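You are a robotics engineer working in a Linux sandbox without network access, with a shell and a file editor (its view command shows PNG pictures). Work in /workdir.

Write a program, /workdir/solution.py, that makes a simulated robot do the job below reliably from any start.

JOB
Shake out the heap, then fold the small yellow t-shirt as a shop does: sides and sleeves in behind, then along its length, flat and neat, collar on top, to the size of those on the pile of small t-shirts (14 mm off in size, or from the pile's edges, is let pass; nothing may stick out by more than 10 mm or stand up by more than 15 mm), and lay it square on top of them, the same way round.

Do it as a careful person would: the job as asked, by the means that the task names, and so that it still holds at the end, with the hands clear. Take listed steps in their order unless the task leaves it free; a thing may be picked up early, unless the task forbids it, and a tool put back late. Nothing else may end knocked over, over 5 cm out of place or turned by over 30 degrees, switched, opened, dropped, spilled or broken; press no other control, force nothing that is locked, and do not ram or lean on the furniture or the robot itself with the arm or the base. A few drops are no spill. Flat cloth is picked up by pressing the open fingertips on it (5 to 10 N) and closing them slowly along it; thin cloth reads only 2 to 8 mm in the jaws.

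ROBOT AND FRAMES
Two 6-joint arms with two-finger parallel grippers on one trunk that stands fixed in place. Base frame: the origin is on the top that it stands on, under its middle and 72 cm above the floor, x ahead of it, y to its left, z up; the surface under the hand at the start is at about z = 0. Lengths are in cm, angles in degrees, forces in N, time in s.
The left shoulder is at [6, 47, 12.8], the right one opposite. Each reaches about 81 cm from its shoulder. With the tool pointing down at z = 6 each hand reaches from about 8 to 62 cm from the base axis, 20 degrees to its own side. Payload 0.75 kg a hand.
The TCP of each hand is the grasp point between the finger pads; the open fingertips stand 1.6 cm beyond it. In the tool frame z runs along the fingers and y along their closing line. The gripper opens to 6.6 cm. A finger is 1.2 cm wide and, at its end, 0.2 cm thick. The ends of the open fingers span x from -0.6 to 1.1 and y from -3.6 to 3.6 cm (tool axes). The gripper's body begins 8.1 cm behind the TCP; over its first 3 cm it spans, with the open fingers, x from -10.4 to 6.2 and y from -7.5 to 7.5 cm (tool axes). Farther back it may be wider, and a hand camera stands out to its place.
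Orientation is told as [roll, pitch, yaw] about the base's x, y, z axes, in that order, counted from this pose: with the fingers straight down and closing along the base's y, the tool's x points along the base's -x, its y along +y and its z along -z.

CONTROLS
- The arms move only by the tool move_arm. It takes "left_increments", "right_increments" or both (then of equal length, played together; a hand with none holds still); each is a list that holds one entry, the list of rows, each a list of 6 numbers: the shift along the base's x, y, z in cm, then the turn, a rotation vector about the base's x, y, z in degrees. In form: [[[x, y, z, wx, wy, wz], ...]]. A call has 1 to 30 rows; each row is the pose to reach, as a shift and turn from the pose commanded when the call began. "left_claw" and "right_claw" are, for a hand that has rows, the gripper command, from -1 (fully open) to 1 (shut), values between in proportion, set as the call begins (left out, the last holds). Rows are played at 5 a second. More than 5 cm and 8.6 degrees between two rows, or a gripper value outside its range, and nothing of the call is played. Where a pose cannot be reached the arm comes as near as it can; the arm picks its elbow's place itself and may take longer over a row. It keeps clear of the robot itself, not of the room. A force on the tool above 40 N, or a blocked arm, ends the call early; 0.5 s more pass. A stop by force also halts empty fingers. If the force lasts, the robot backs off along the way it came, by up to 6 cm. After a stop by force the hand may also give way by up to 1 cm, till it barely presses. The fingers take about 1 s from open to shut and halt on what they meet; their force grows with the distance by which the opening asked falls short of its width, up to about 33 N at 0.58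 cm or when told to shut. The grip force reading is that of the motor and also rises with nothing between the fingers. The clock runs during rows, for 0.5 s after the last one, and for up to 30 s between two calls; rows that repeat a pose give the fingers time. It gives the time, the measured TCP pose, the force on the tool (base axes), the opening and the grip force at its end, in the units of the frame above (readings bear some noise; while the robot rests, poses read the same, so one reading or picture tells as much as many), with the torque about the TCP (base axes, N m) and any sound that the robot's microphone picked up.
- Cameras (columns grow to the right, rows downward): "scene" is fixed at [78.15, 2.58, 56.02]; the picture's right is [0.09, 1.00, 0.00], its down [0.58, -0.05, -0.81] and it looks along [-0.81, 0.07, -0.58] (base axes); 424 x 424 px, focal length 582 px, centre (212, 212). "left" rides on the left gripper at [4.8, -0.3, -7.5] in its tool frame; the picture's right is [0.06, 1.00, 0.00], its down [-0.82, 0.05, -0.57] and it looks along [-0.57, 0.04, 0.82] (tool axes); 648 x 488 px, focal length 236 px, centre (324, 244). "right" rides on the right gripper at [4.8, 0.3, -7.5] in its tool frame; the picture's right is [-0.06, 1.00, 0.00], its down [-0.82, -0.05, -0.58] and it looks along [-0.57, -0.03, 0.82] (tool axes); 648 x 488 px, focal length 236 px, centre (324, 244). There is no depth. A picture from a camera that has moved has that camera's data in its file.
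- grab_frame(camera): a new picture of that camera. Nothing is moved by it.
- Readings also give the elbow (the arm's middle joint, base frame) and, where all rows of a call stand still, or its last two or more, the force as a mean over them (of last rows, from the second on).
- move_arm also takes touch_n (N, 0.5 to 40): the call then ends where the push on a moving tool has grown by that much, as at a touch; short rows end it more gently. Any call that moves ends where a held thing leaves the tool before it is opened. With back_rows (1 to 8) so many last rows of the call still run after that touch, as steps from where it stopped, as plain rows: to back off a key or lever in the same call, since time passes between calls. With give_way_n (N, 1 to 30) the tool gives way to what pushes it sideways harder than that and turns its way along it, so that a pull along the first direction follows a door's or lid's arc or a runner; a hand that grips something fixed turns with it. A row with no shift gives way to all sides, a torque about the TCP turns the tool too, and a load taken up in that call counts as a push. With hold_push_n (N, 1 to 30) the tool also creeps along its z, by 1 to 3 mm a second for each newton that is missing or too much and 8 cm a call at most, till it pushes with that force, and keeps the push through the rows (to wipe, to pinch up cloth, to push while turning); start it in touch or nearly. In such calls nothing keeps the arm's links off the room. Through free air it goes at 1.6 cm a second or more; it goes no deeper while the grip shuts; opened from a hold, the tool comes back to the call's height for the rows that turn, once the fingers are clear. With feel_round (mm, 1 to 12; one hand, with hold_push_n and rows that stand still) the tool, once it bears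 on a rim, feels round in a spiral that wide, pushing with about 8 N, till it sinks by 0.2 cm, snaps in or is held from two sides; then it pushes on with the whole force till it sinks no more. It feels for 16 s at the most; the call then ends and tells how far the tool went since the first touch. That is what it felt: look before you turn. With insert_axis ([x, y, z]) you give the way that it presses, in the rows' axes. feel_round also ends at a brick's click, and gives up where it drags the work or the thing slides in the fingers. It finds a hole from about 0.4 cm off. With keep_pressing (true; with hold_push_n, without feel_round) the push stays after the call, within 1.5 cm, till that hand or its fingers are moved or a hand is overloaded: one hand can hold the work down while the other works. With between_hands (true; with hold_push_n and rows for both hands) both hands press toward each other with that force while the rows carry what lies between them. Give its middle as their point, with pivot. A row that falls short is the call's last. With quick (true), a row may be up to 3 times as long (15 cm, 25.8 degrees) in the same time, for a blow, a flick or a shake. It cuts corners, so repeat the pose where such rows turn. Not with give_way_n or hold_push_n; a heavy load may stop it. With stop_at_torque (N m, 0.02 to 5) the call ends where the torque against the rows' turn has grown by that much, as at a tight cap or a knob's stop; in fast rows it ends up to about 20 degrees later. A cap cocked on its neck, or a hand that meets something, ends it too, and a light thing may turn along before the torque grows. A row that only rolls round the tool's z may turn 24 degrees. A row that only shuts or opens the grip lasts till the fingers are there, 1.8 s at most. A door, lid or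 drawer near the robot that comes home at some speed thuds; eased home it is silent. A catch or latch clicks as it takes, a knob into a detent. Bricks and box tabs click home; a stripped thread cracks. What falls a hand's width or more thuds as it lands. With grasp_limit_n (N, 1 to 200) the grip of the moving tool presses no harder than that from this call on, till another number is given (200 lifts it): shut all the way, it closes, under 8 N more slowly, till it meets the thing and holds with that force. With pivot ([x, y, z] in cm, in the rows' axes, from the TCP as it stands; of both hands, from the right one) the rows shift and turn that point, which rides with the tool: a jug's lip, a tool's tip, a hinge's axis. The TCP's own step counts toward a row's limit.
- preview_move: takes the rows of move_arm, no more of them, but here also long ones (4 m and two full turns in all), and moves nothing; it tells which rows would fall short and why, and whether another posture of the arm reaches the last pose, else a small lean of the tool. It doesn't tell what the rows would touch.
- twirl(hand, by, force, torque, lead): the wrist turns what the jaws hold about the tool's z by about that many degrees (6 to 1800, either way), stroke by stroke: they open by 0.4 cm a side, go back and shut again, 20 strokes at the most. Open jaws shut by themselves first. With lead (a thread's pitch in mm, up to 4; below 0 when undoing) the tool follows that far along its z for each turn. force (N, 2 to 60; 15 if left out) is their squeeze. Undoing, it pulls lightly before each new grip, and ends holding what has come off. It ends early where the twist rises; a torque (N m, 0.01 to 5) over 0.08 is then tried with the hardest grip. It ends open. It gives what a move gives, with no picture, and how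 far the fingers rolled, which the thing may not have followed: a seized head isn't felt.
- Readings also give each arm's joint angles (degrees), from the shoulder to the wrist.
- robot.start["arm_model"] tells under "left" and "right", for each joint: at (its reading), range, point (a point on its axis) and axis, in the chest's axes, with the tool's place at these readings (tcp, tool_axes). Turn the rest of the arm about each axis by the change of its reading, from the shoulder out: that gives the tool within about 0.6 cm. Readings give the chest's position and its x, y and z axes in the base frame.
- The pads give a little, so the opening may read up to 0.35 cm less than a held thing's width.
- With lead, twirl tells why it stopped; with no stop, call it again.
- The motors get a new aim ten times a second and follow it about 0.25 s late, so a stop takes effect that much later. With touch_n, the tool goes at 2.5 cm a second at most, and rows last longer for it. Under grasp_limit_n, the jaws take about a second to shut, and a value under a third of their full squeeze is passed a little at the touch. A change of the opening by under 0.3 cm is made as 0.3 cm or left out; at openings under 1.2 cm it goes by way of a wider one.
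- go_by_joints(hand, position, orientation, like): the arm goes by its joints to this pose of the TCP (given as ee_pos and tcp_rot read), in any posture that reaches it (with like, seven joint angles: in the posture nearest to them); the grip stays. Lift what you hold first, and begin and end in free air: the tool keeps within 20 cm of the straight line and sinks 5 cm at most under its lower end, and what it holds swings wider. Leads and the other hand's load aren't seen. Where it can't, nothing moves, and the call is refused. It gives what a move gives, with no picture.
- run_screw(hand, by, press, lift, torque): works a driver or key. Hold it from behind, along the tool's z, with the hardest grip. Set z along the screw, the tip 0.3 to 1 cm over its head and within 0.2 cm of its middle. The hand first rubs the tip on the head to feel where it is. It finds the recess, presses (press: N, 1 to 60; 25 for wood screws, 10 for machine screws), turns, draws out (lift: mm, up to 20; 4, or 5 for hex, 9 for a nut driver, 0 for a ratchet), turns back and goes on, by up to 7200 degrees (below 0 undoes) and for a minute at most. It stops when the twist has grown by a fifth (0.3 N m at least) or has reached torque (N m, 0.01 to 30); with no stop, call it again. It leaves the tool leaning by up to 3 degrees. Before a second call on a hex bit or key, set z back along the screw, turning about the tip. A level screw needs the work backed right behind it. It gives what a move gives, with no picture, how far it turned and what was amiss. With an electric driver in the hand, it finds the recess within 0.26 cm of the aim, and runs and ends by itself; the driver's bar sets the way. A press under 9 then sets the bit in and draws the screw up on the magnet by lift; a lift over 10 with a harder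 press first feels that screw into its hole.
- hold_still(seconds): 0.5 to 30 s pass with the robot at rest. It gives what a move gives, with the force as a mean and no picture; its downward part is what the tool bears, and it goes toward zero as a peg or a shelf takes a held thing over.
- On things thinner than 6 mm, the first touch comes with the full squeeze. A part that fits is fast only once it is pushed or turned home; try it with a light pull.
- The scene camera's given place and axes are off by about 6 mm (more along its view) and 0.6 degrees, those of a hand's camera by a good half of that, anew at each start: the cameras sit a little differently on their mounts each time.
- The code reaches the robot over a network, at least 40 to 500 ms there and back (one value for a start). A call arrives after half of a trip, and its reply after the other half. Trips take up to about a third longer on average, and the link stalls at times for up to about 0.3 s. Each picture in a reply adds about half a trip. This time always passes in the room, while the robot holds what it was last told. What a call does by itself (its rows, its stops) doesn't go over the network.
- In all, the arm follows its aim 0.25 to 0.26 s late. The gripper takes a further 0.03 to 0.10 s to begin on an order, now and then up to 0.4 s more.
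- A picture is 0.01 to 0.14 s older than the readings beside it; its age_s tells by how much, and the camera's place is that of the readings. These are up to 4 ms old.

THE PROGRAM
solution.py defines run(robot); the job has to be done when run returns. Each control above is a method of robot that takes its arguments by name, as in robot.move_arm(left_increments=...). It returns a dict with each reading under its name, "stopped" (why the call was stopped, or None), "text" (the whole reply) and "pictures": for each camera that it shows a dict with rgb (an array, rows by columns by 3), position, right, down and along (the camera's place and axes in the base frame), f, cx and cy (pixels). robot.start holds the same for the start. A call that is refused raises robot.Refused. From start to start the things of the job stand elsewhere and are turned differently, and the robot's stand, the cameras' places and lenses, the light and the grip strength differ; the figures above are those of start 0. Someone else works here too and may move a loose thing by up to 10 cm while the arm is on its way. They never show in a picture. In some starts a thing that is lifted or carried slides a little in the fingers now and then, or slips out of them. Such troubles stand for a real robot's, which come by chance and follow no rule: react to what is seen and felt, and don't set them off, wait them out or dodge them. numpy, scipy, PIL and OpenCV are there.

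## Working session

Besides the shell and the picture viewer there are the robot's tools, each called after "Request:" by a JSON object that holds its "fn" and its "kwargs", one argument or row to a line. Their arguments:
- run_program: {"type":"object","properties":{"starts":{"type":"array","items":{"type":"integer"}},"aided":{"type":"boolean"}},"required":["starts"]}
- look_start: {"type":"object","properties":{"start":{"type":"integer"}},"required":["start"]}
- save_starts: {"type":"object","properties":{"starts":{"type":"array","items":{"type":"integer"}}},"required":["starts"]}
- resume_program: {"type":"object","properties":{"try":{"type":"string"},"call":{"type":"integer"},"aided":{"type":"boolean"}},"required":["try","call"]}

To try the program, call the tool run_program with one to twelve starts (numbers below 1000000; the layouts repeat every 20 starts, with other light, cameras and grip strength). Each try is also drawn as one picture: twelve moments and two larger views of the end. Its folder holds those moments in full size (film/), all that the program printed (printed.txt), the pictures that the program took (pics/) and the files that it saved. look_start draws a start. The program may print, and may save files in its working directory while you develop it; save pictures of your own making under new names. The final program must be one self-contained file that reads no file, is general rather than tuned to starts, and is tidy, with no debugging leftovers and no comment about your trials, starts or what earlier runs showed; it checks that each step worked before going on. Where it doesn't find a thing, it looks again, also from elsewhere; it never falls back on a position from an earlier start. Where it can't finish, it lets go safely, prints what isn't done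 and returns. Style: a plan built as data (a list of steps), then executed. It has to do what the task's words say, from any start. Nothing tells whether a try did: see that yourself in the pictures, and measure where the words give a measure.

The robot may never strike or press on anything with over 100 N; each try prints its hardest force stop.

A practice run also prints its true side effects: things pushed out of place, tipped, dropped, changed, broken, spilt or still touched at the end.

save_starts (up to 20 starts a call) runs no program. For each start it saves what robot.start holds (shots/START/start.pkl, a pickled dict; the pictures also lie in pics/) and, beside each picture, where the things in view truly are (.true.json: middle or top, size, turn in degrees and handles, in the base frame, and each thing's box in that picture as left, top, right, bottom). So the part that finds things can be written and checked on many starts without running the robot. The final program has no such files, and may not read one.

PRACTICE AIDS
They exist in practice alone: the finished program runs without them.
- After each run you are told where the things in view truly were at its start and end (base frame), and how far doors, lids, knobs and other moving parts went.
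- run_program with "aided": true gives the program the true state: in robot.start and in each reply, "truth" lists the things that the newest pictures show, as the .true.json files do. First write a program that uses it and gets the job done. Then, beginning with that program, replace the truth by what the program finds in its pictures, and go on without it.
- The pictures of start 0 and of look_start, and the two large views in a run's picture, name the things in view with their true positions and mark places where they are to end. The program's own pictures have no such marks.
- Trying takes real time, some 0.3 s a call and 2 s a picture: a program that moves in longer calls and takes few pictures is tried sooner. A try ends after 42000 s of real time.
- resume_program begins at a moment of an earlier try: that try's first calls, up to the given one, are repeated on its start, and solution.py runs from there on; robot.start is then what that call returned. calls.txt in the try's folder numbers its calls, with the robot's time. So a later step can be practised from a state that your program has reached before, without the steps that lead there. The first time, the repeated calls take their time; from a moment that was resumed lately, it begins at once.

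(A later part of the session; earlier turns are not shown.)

```bash
cd /workdir; for d in runs/017_*; do echo "== $d $(grep '>> variant' $d/trace.txt)"; grep '>> pile' $d/trace.txt | cut -c6-150; grep -B4 '>> squared' $d/trace.txt | grep 'squared' | awk 'NR%4!=0' | cut -c14- | tr '\n' ' ' | fold -w 250; echo; done; grep -A4 'square_sides' runs/017_start148/trace.txt | cut -c1-170 | head -70
```

```text
== runs/017_start128   >> variant D 1.3 17 0.0 1
pile [ 30.8 -40.7] 12 [([30.1, -40.9], 12), ([30.5, -41.1], 11)]
pile [ 30.8 -40.7] 12 [([30.1, -40.9], 12), ([30.5, -41.1], 11)]
pile [ 29.6 -16.4] 16 [([28.9, -16.6], 17), ([29.1, -16.8], 17)]
pile [ 29.7 -16.9] 15 [([28.9, -17.2], 16), ([29.2, -17.0], 16)]
pile [ 29.7 -16.9] 15 [([28.9, -17.2], 16), ([29.2, -17.0], 16)]
pile [ 30.5 -39.6] 7 [([29.8, -39.7], 7), ([30.1, -38.8], 7)]
[[8.2, 2.4, 4.4], [-8.7, 2.5, 3.8]] [[8.4, -2.2, 4.4], [-8.7, -2.2, 3.7]] [[8.3, -6.0, 4.5], [-8.5, -6.3, 3.7]] [[7.8, 2.5, 4.1], [-7.6, 2.7, 4.4]] [[7.7, -1.9, 4.3], [-7.6, -1.8, 4.4]] [[7.7, -5.9, 4.3], [-7.8, -6.0, 4.1]] 
== runs/017_start130   >> variant D 1.9 17 0.4 0
pile [ 35.6 -33. ] 36 [([36.2, -32.7], 37), ([36.6, -32.8], 35)]
pile [ 35.6 -33. ] 37 [([36.2, -32.7], 37), ([36.6, -32.8], 35)]
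pile [ 29.9 -17.7] 25 [([30.2, -17.6], 26), ([30.6, -17.8], 25)]
pile [ 29.9 -18.1] 24 [([30.3, -18.0], 25), ([30.6, -18.0], 25)]
pile [ 29.9 -18.1] 24 [([30.3, -18.0], 25), ([30.6, -18.0], 25)]
pile [ 35. -32.] 30 [([35.6, -31.7], 31), ([35.9, -31.0], 32)]
[[8.6, 2.6, 4.4], [-8.2, 2.6, 4.1]] [[8.7, -1.7, 4.1], [-8.2, -1.5, 4.1]] [[8.8, -5.8, 4.1], [-8.1, -5.4, 4.0]] [[7.7, 2.3, 4.3], [-7.8, 2.4, 4.3]] [[7.8, -2.3, 4.3], [-7.8, -1.7, 4.2]] [[8.0, -6.5, 4.5], [-8.2, -5.8, 4.0]] 
== runs/017_start131   >> variant D 1.3 22 0.4 1
pile [ 37.1 -30.6] -5 [([36.9, -30.6], -6), ([37.1, -30.9], -7)]
pile [ 37.1 -30.6] -5 [([36.9, -30.6], -6), ([37.1, -30.9], -7)]
pile [ 35.4 -14.9] 19 [([35.2, -15.0], 19), ([35.6, -15.1], 18)]
pile [ 35.5 -15. ] 19 [([35.2, -15.6], 17), ([35.6, -15.2], 17)]
pile [ 36.4 -29.8] -11 [([35.9, -30.1], -12), ([36.5, -29.4], -10)]
[[8.3, 2.1, 4.0], [-8.6, 2.6, 4.3]] [[8.4, -2.3, 4.0], [-8.5, -1.9, 4.2]] [[8.4, -6.3, 3.9], [-8.5, -6.0, 4.1]] [[7.7, 2.3, 4.5], [-7.8, 2.5, 4.5]] [[7.7, -2.3, 4.4], [-7.8, -1.9, 4.3]] [[7.6, -6.2, 4.4], [-7.8, -5.9, 4.1]] 
== runs/017_start135   >> variant W 1.6 17 0.4 1
pile [ 29.1 -41.2] -1 [([29.2, -41.0], -1), ([29.5, -41.3], -2)]
pile [ 29.1 -41.2] -1 [([29.2, -41.0], -1), ([29.5, -41.3], -2)]
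pile [ 27.4 -19.8] 21 [([27.4, -19.7], 22), ([27.6, -19.7], 21)]
pile [ 31.4 -17.3] 20 [([31.3, -17.0], 21), ([31.0, -17.2], 22)]
pile [ 31.5 -17.9] 20 [([31.4, -17.6], 21), ([31.0, -17.4], 22)]
pile [ 31.5 -17.9] 20 [([31.4, -17.6], 21), ([31.0, -17.4], 22)]
pile [ 30.5 -39.9] -7 [([30.5, -39.7], -6), ([30.3, -39.4], -5)]
[[8.1, 2.5, 4.3], [-8.6, 2.4, 4.6]] [[8.2, -2.2, 4.3], [-8.5, -1.9, 4.4]] [[8.2, -6.0, 4.1], [-8.6, -6.0, 4.7]] [[7.5, 2.7, 4.4], [-8.0, 2.3, 4.3]] [[7.5, -2.3, 4.1], [-7.9, -2.2, 4.2]] [[7.7, -5.9, 3.9], [-8.7, -6.3, 4.0]] 
== runs/017_start136   >> variant W 1.6 22 0.0 1
pile [ 34.3 -31.2] -31 [([33.6, -31.3], -31), ([33.7, -31.7], -33)]
pile [ 34.2 -31.1] -31 [([33.6, -31.3], -31), ([33.7, -31.7], -33)]
pile [ 34.3 -31.2] -31 [([33.6, -31.3], -31), ([33.7, -31.7], -33)]
pile [ 36.1 -14.4] 18 [([35.5, -14.6], 18), ([35.9, -14.7], 17)]
pile [ 36.2 -14.4] 18 [([35.8, -14.7], 19), ([36.0, -14.9], 18)]
pile [ 33.3 -30.1] -36 [([32.8, -30.2], -34), ([33.0, -30.0], -34)]
[[8.3, 2.1, 3.8], [-8.4, 2.4, 4.0]] [[8.3, -2.2, 3.7], [-8.3, -2.1, 3.7]] [[8.3, -6.4, 3.4], [-8.3, -6.2, 3.6]] [[7.8, 2.4, 3.6], [-7.9, 2.2, 3.9]] [[7.8, -2.3, 3.7], [-8.5, -2.4, 3.8]] [[7.9, -6.6, 3.7], [-8.3, -6.3, 3.9]] 
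== runs/017_start137   >> variant D 1.9 22 0.0 0
pile [ 35.6 -25.4] -31 [([35.3, -25.9], -32), ([35.4, -26.3], -33)]
pile [ 35.6 -25.4] -31 [([35.3, -25.9], -32), ([35.4, -26.3], -33)]
pile [ 37.4 -14.1] 15 [([37.4, -14.7], 15), ([37.7, -14.8], 14)]
pile [ 37.9 -14.2] 17 [([37.8, -14.8], 16), ([38.2, -15.0], 15)]
pile [ 37.9 -14.2] 17 [([37.8, -14.8], 16), ([38.2, -15.0], 15)]
pile [ 36.5 -24.6] -27 [([36.3, -25.1], -27), ([36.6, -25.3], -27)]
[[8.2, 2.3, 3.9], [-8.5, 2.6, 4.0]] [[8.2, -2.1, 3.9], [-8.4, -1.8, 3.8]] [[8.2, -6.0, 3.9], [-8.4, -5.8, 3.7]] [[7.8, 2.3, 3.8], [-7.8, 2.3, 3.8]] [[8.0, -2.4, 3.7], [-8.2, -2.2, 3.7]] [[7.9, -6.5, 3.5], [-8.5, -6.3, 3.6]] 
== runs/017_start138   >> variant W 1.3 17 0.4 0
pile [ 34.4 -32.4] 1 [([34.7, -31.8], 1), ([35.1, -32.0], 0)]
pile [ 34.4 -32.3] 1 [([34.7, -31.8], 1), ([35.1, -32.0], 0)]
pile [ 31.5 -17.2] 25 [([31.8, -16.7], 26), ([32.2, -16.8], 25)]
pile [ 32.  -17.6] 25 [([32.2, -17.1], 26), ([32.6, -16.8], 25)]
pile [ 32.  -17.6] 25 [([32.2, -17.1], 26), ([32.6, -16.8], 25)]
pile [ 35.7 -31.7] 1 [([36.1, -31.2], 2), ([36.5, -30.9], 1)]
[[8.5, 2.7, 3.9], [-8.8, 2.5, 4.4]] [[8.5, -1.8, 4.0], [-8.7, -1.7, 4.2]] [[8.6, -5.8, 3.9], [-8.7, -5.9, 4.2]] [[7.8, 2.6, 4.1], [-7.9, 2.5, 4.4]] [[7.6, -2.3, 4.4], [-7.9, -1.8, 4.0]] [[7.8, -6.4, 4.3], [-8.0, -5.8, 3.9]] 
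== runs/017_start141   >> variant W 1.9 17 0.0 1
pile [ 27.8 -41.7] -16 [([27.6, -42.1], -17), ([27.8, -42.4], -18)]
pile [ 27.8 -41.7] -17 [([27.6, -42.1], -17), ([27.8, -42.4], -18)]
pile [ 27.4 -18.7] 22 [([27.4, -19.1], 22), ([27.8, -19.2], 21)]
pile [ 29.5 -17.6] 20 [([29.5, -18.1], 20), ([29.6, -18.3], 19)]
pile [ 29.6 -17.6] 21 [([29.9, -18.3], 23), ([30.1, -18.7], 21)]
pile [ 27.3 -39.9] -21 [([27.3, -40.6], -20), ([27.5, -40.1], -20)]
[[8.3, 2.5, 3.8], [-8.3, 2.4, 4.0]] [[8.3, -2.0, 3.7], [-8.7, -1.9, 3.8]] [[8.3, -5.9, 3.7], [-8.8, -6.0, 3.8]] [[7.6, 2.6, 3.8], [-8.0, 2.6, 3.7]] [[8.0, -2.2, 3.8], [-8.8, -1.9, 3.7]] [[8.0, -6.3, 3.7], [-8.9, -5.9, 3.6]] 
== runs/017_start142   >> variant W 1.3 22 0.0 0
pile [ 33.4 -41. ] 15 [([33.8, -41.1], 15), ([34.1, -41.3], 13)]
pile [ 33.3 -41.1] 14 [([33.8, -41.1], 15), ([34.1, -41.3], 13)]
pile [ 29.6 -18.1] 23 [([30.0, -18.1], 23), ([30.3, -18.2], 22)]
pile [ 29.8 -18.1] 25 [([30.2, -18.2], 25), ([30.5, -18.2], 24)]
pile [ 29.8 -18.2] 25 [([30.2, -18.2], 25), ([30.5, -18.2], 24)]
pile [ 33.8 -39.7] 10 [([34.2, -39.7], 10), ([34.7, -39.3], 11)]
[[8.5, 2.3, 3.9], [-8.5, 2.7, 4.0]] [[8.4, -2.4, 3.8], [-8.3, -1.8, 3.9]] [[8.5, -6.3, 3.7], [-8.4, -5.7, 3.7]] [[7.4, 2.6, 3.8], [-8.0, 2.6, 3.9]] [[7.5, -1.9, 3.7], [-8.5, -2.0, 3.6]] [[7.7, -6.1, 3.8], [-8.5, -5.8, 3.6]] 
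== runs/017_start145   >> variant W 1.9 22 0.4 1
pile [ 29.2 -29. ] 32 [([28.9, -29.0], 32), ([29.3, -29.1], 31)]
pile [ 29.2 -29. ] 32 [([28.9, -29.0], 32), ([29.3, -29.1], 31)]
pile [ 27.8 -18.6] 26 [([27.6, -18.6], 26), ([27.9, -18.6], 25)]
pile [ 28.  -19.4] 25 [([27.7, -19.4], 24), ([28.0, -19.1], 24)]
pile [ 28.  -19.4] 25 [([27.7, -19.4], 24), ([28.0, -19.1], 24)]
pile [ 30.2 -27. ] 26 [([29.9, -27.0], 26), ([30.3, -26.5], 26)]
[[7.9, 2.4, 4.0], [-8.5, 2.3, 4.6]] [[8.0, -1.9, 4.0], [-8.5, -1.9, 4.5]] [[7.9, -6.1, 4.1], [-8.6, -6.0, 4.5]] [[7.4, 2.4, 4.1], [-7.9, 2.6, 4.5]] [[7.5, -2.2, 4.2], [-7.9, -1.7, 4.4]] [[7.5, -6.1, 4.2], [-7.8, -5.9, 4.3]] 
== runs/017_start148   >> variant W 1.6 17 0.0 0
pile [ 30.8 -40.7] 12 [([30.1, -40.9], 12), ([30.5, -41.1], 11)]
pile [ 30.8 -40.7] 12 [([30.1, -40.9], 12), ([30.5, -41.1], 11)]
pile [ 27.3 -18.9] 22 [([26.6, -19.2], 22), ([27.0, -19.3], 21)]
pile [ 29.8 -17.6] 22 [([29.1, -17.9], 23), ([28.9, -18.3], 23)]
pile [ 29.9 -17.6] 22 [([29.1, -19.0], 27), ([28.9, -19.1], 25)]
pile [ 30.4 -38.6] 8 [([29.8, -39.7], 11), ([29.8, -39.2], 9)]
[[8.9, 2.2, 4.0], [-8.5, 2.5, 3.6]] [[8.8, -2.7, 3.8], [-8.5, -2.2, 3.7]] [[8.8, -6.4, 3.9], [-8.4, -6.0, 3.6]] [[7.7, 2.8, 3.4], [-7.9, 2.5, 4.0]] [[7.3, -1.5, 3.7], [-8.9, -2.6, 3.9]] [[7.6, -5.8, 3.2], [-9.0, -6.3, 3.7]] 
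== runs/017_start149   >> variant W 1.6 22 0.4 0
pile [ 31.3 -25.1] -37 [([31.1, -24.8], -37), ([31.2, -25.2], -38)]
pile [ 31.3 -25.1] -37 [([31.1, -24.8], -37), ([31.2, -25.2], -38)]
pile [ 33.1 -16.4] 4 [([33.0, -16.2], 4), ([33.2, -16.5], 3)]
pile [ 33.1 -16.4] 3 [([32.9, -16.3], 4), ([33.2, -16.5], 3)]
pile [ 33.1 -16.5] 3 [([32.9, -16.3], 4), ([33.2, -16.5], 3)]
pile [ 30.2 -24.2] -30 [([30.0, -24.0], -30), ([30.3, -23.9], -28)]
[[8.4, 2.7, 4.5], [-8.6, 2.6, 4.5]] [[8.2, -1.7, 4.6], [-8.4, -1.9, 4.5]] [[8.3, -5.9, 4.6], [-8.4, -5.9, 4.6]] [[7.7, 2.6, 4.3], [-7.6, 2.4, 4.5]] [[7.5, -1.6, 4.3], [-7.6, -2.0, 4.3]] [[7.3, -5.8, 4.3], [-7.7, -6.0, 4.3]] 
#115 neaten/square_sides/go {'left_claw': 0.24242424242424243, 'right_claw': 0.24242424242424243, 'quick': True} t=171.1 real=3302
      left 7 [22.45, -6.59, 7.88] [-1.5, -17.9, -67.2] F [0.3, -1.8, 4.1] gap 2.52 0.0
      right 7 [31.72, -30.79, 7.91] [4.6, -18.2, 114.3] F [0.2, 1.2, 4.0] gap 2.52 0.0
      shirt [[32.3, -9.1, 4.9], [35.3, -19.4, 4.3], [35.1, -17.3, 4.6], [32.0, -13.4, 4.9]] [37.8, -12.7, 3.6] 0.33 7.8
#116 neaten/square_sides/go {} t=172.5 real=3316
      left 4 [24.02, -9.09, 5.21] [-2.2, -18.3, -66.5] F [-5.2, 15.5, -0.1] gap 2.52 0.0
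      right 4 [30.26, -27.31, 4.84] [1.1, -18.2, 114.7] F [-4.1, -2.7, 2.4] gap 2.52 0.0
      shirt [[32.3, -9.1, 4.9], [35.3, -19.4, 4.3], [35.1, -17.3, 4.6], [32.0, -13.4, 4.9]] [37.8, -12.7, 3.6] 0.33 7.8
  >> squared [[8.9, 2.2, 4.0], [-8.5, 2.5, 3.6]]
#117 neaten/square_sides/go {} t=174.2 real=3361
      left 6 [28.54, -7.34, 5.08] [-2.6, -18.7, -66.3] F [-5.8, 14.7, -0.4] gap 2.52 0.1
      right 6 [34.61, -25.51, 4.96] [1.2, -18.3, 114.7] F [-8.1, -4.6, 1.8] gap 2.52 0.0
      shirt [[32.4, -9.2, 5.1], [35.3, -19.3, 4.3], [35.1, -17.2, 4.5], [32.0, -13.4, 4.9]] [37.8, -12.7, 3.5] 0.32 7.8
  >> squared [[8.8, -2.7, 3.8], [-8.5, -2.2, 3.7]]
#118 neaten/square_sides/go {} t=176.0 real=3415
      left 6 [32.0, -5.99, 5.22] [-2.8, -19.0, -66.4] F [-7.0, 13.8, 0.1] gap 2.52 0.0
      right 6 [38.13, -23.91, 4.84] [1.2, -18.2, 114.3] F [-6.7, -3.8, 1.4] gap 2.52 0.1
      shirt [[32.4, -9.2, 5.1], [35.3, -19.2, 4.3], [35.0, -17.1, 4.5], [31.9, -13.3, 4.9]] [37.8, -12.5, 3.7] 0.32 7.8
  >> squared [[8.8, -6.4, 3.9], [-8.4, -6.0, 3.6]]
#119 neaten/square_sides/go {} t=177.8 real=3456
      left 6 [30.22, -2.31, 14.47] [-3.0, -19.0, -66.8] F [1.6, -0.4, -7.1] gap 2.52 0.1
      right 6 [40.22, -27.82, 13.81] [0.8, -18.4, 114.2] F [1.8, 1.1, -5.2] gap 2.52 0.1
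      shirt [[32.3, -9.0, 4.9], [35.3, -19.2, 4.3], [35.0, -17.1, 4.5], [31.9, -13.2, 4.9]] [37.7, -12.5, 3.6] 0.33 7.8
  >> squared [[12.9, -6.3, 13.2], [-12.7, -6.4, 12.6]]
--
#147 neaten/square_sides/go {'left_claw': 0.24242424242424243, 'right_claw': 0.24242424242424243, 'quick': True} t=218.1 real=3810
      left 7 [23.05, -4.97, 8.21] [-2.6, -18.1, -66.5] F [-0.4, -2.5, 4.5] gap 2.52 0.0
      right 7 [31.38, -30.84, 7.9] [3.8, -19.8, 113.6] F [1.3, 1.3, 4.5] gap 2.52 0.1
      shirt [[32.3, -9.0, 4.8], [35.3, -19.2, 4.3], [35.1, -17.1, 4.5], [31.9, -13.2, 4.9]] [37.7, -12.6, 3.3] 0.33 7.0
#148 neaten/square_sides/go {} t=219.5 real=3821
      left 4 [23.98, -10.47, 4.68] [-2.2, -18.5, -67.2] F [-5.8, 16.3, 0.7] gap 2.52 0.2
      right 4 [30.1, -26.77, 5.27] [1.3, -18.5, 114.5] F [-6.3, -3.2, 2.2] gap 2.52 0.1
      shirt [[32.3, -9.2, 4.8], [35.3, -19.4, 4.2], [35.2, -17.3, 4.5], [32.0, -13.5, 4.9]] [37.8, -12.8, 3.3] 0.32 7.2
  >> squared [[7.7, 2.8, 3.4], [-7.9, 2.5, 4.0]]
#149 neaten/square_sides/go {} t=221.3 real=3859
      left 6 [28.01, -9.2, 4.95] [-2.3, -18.4, -66.4] F [-8.0, 20.5, 1.8] gap 2.52 0.1
      right 6 [35.12, -25.69, 5.17] [1.2, -18.3, 113.2] F [-5.2, -6.4, 2.4] gap 2.52 0.1
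      shirt [[32.7, -10.0, 4.9], [35.8, -19.8, 4.1], [35.6, -17.7, 4.4], [32.3, -14.0, 4.8]] [38.2, -13.2, 3.1] 0.32 7.1
  >> squared [[7.3, -1.5, 3.7], [-8.9, -2.6, 3.9]]
#150 neaten/square_sides/go {} t=223.2 real=3910
      left 6 [31.85, -7.36, 4.51] [-2.5, -18.4, -67.0] F [-9.0, 20.4, -0.2] gap 2.52 0.1
      right 6 [38.63, -24.37, 4.9] [1.0, -18.3, 114.1] F [-5.8, -7.1, 0.9] gap 2.52 0.0
      shirt [[32.5, -10.4, 5.0], [35.5, -19.4, 4.2], [35.1, -17.4, 4.4], [31.6, -14.0, 4.8]] [38.0, -12.9, 3.7] 0.32 7.2
  >> squared [[7.6, -5.8, 3.2], [-9.0, -6.3, 3.7]]
#151 neaten/square_sides/go {} t=225.1 real=3951
      left 6 [29.83, -3.28, 13.61] [-2.5, -19.1, -67.2] F [0.2, -0.7, -6.4] gap 2.52 0.2
      right 6 [40.48, -27.9, 13.95] [1.3, -18.3, 113.8] F [2.0, -0.3, -6.1] gap 2.52 0.0
      shirt [[31.8, -9.8, 4.8], [35.3, -19.3, 4.2], [34.9, -17.2, 4.4], [31.4, -13.8, 4.9]] [37.4, -12.8, 3.1] 0.33 7.1
  >> squared [[12.1, -5.6, 12.3], [-12.9, -6.6, 12.7]]
```

View /workdir/runs/017_start148/film.png

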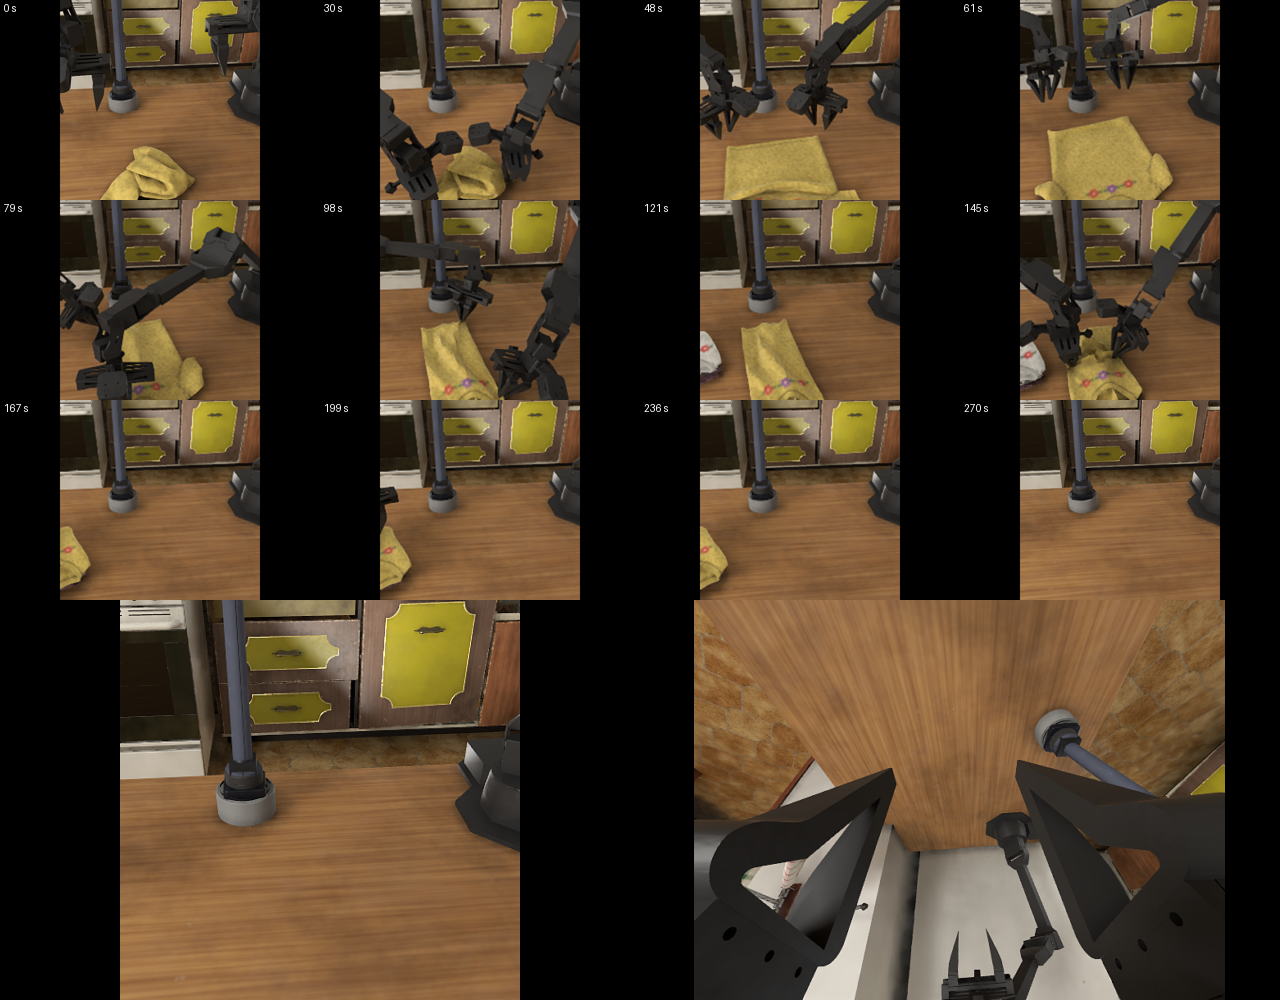

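```bash
cd /workdir && ls && wc -l src/*.py && cat build.sh && cat solution.py
```

```text
build.sh
dev
pics
runs
shots
solution.py
src
start0
view
  157 src/a_base.py
  198 src/b_see.py
  100 src/c_move.py
  201 src/d_cloth.py
   97 src/e_find.py
  251 src/f_hands.py
   76 src/g_push.py
  149 src/h_routes.py
  402 src/i_job.py
 1631 total
#!/bin/sh
cd /workdir; cat src/[a-z]_*.py > dev/core.py
import sys; sys.path.insert(0,'/workdir/dev')
import core, time, traceback, itertools
from core import *
from rec import Rec, start_number
STARTS=[128,130,131,137,138,141,142,145,148,149,135,136]
D={-1:(6.9,6.2),1:(7.1,5.9)}; W={-1:(7.1,6.7),1:(7.3,6.4)}
#   creases inset tuck z  pat first
V=[(D,1.3,17,0.0,1),(D,1.9,17,0.4,0),(D,1.3,22,0.4,1),(D,1.9,22,0.0,0),
   (W,1.3,17,0.4,0),(W,1.9,17,0.0,1),(W,1.3,22,0.0,0),(W,1.9,22,0.4,1),
   (W,1.6,17,0.0,0),(W,1.6,22,0.4,0),(W,1.6,17,0.4,1),(W,1.6,22,0.0,1)]
def run(robot):
    R=Rec(robot,limit=112); n=start_number(); k=STARTS.index(n) if n in STARTS else n%12
    core.CREASES,core.LIFT_INSET,core.TUCK,core.SQUARE_Z,first=V[k]
    R.say('variant','D' if V[k][0] is D else 'W',*V[k][1:])
    def neaten(job):
        if first: job.pat_flat()
        job.measure_stack()
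        job.square_sides(0.4); job.measure_stack()
        if not first: job.pat_flat(); job.measure_stack()
        job.square_sides(1.1); job.measure_stack()
        if first: job.pat_flat(); job.measure_stack()
        if k%3!=2 and job.layings<2: raise Spoilt('test of starting over')
    core.PLAN[6]=core.START_OVER[7]=Step('neaten',neaten)
    try: core.run(R)
    except TimeoutError: R.say('timeout')
    except Exception: R.say('crash',traceback.format_exc())
```

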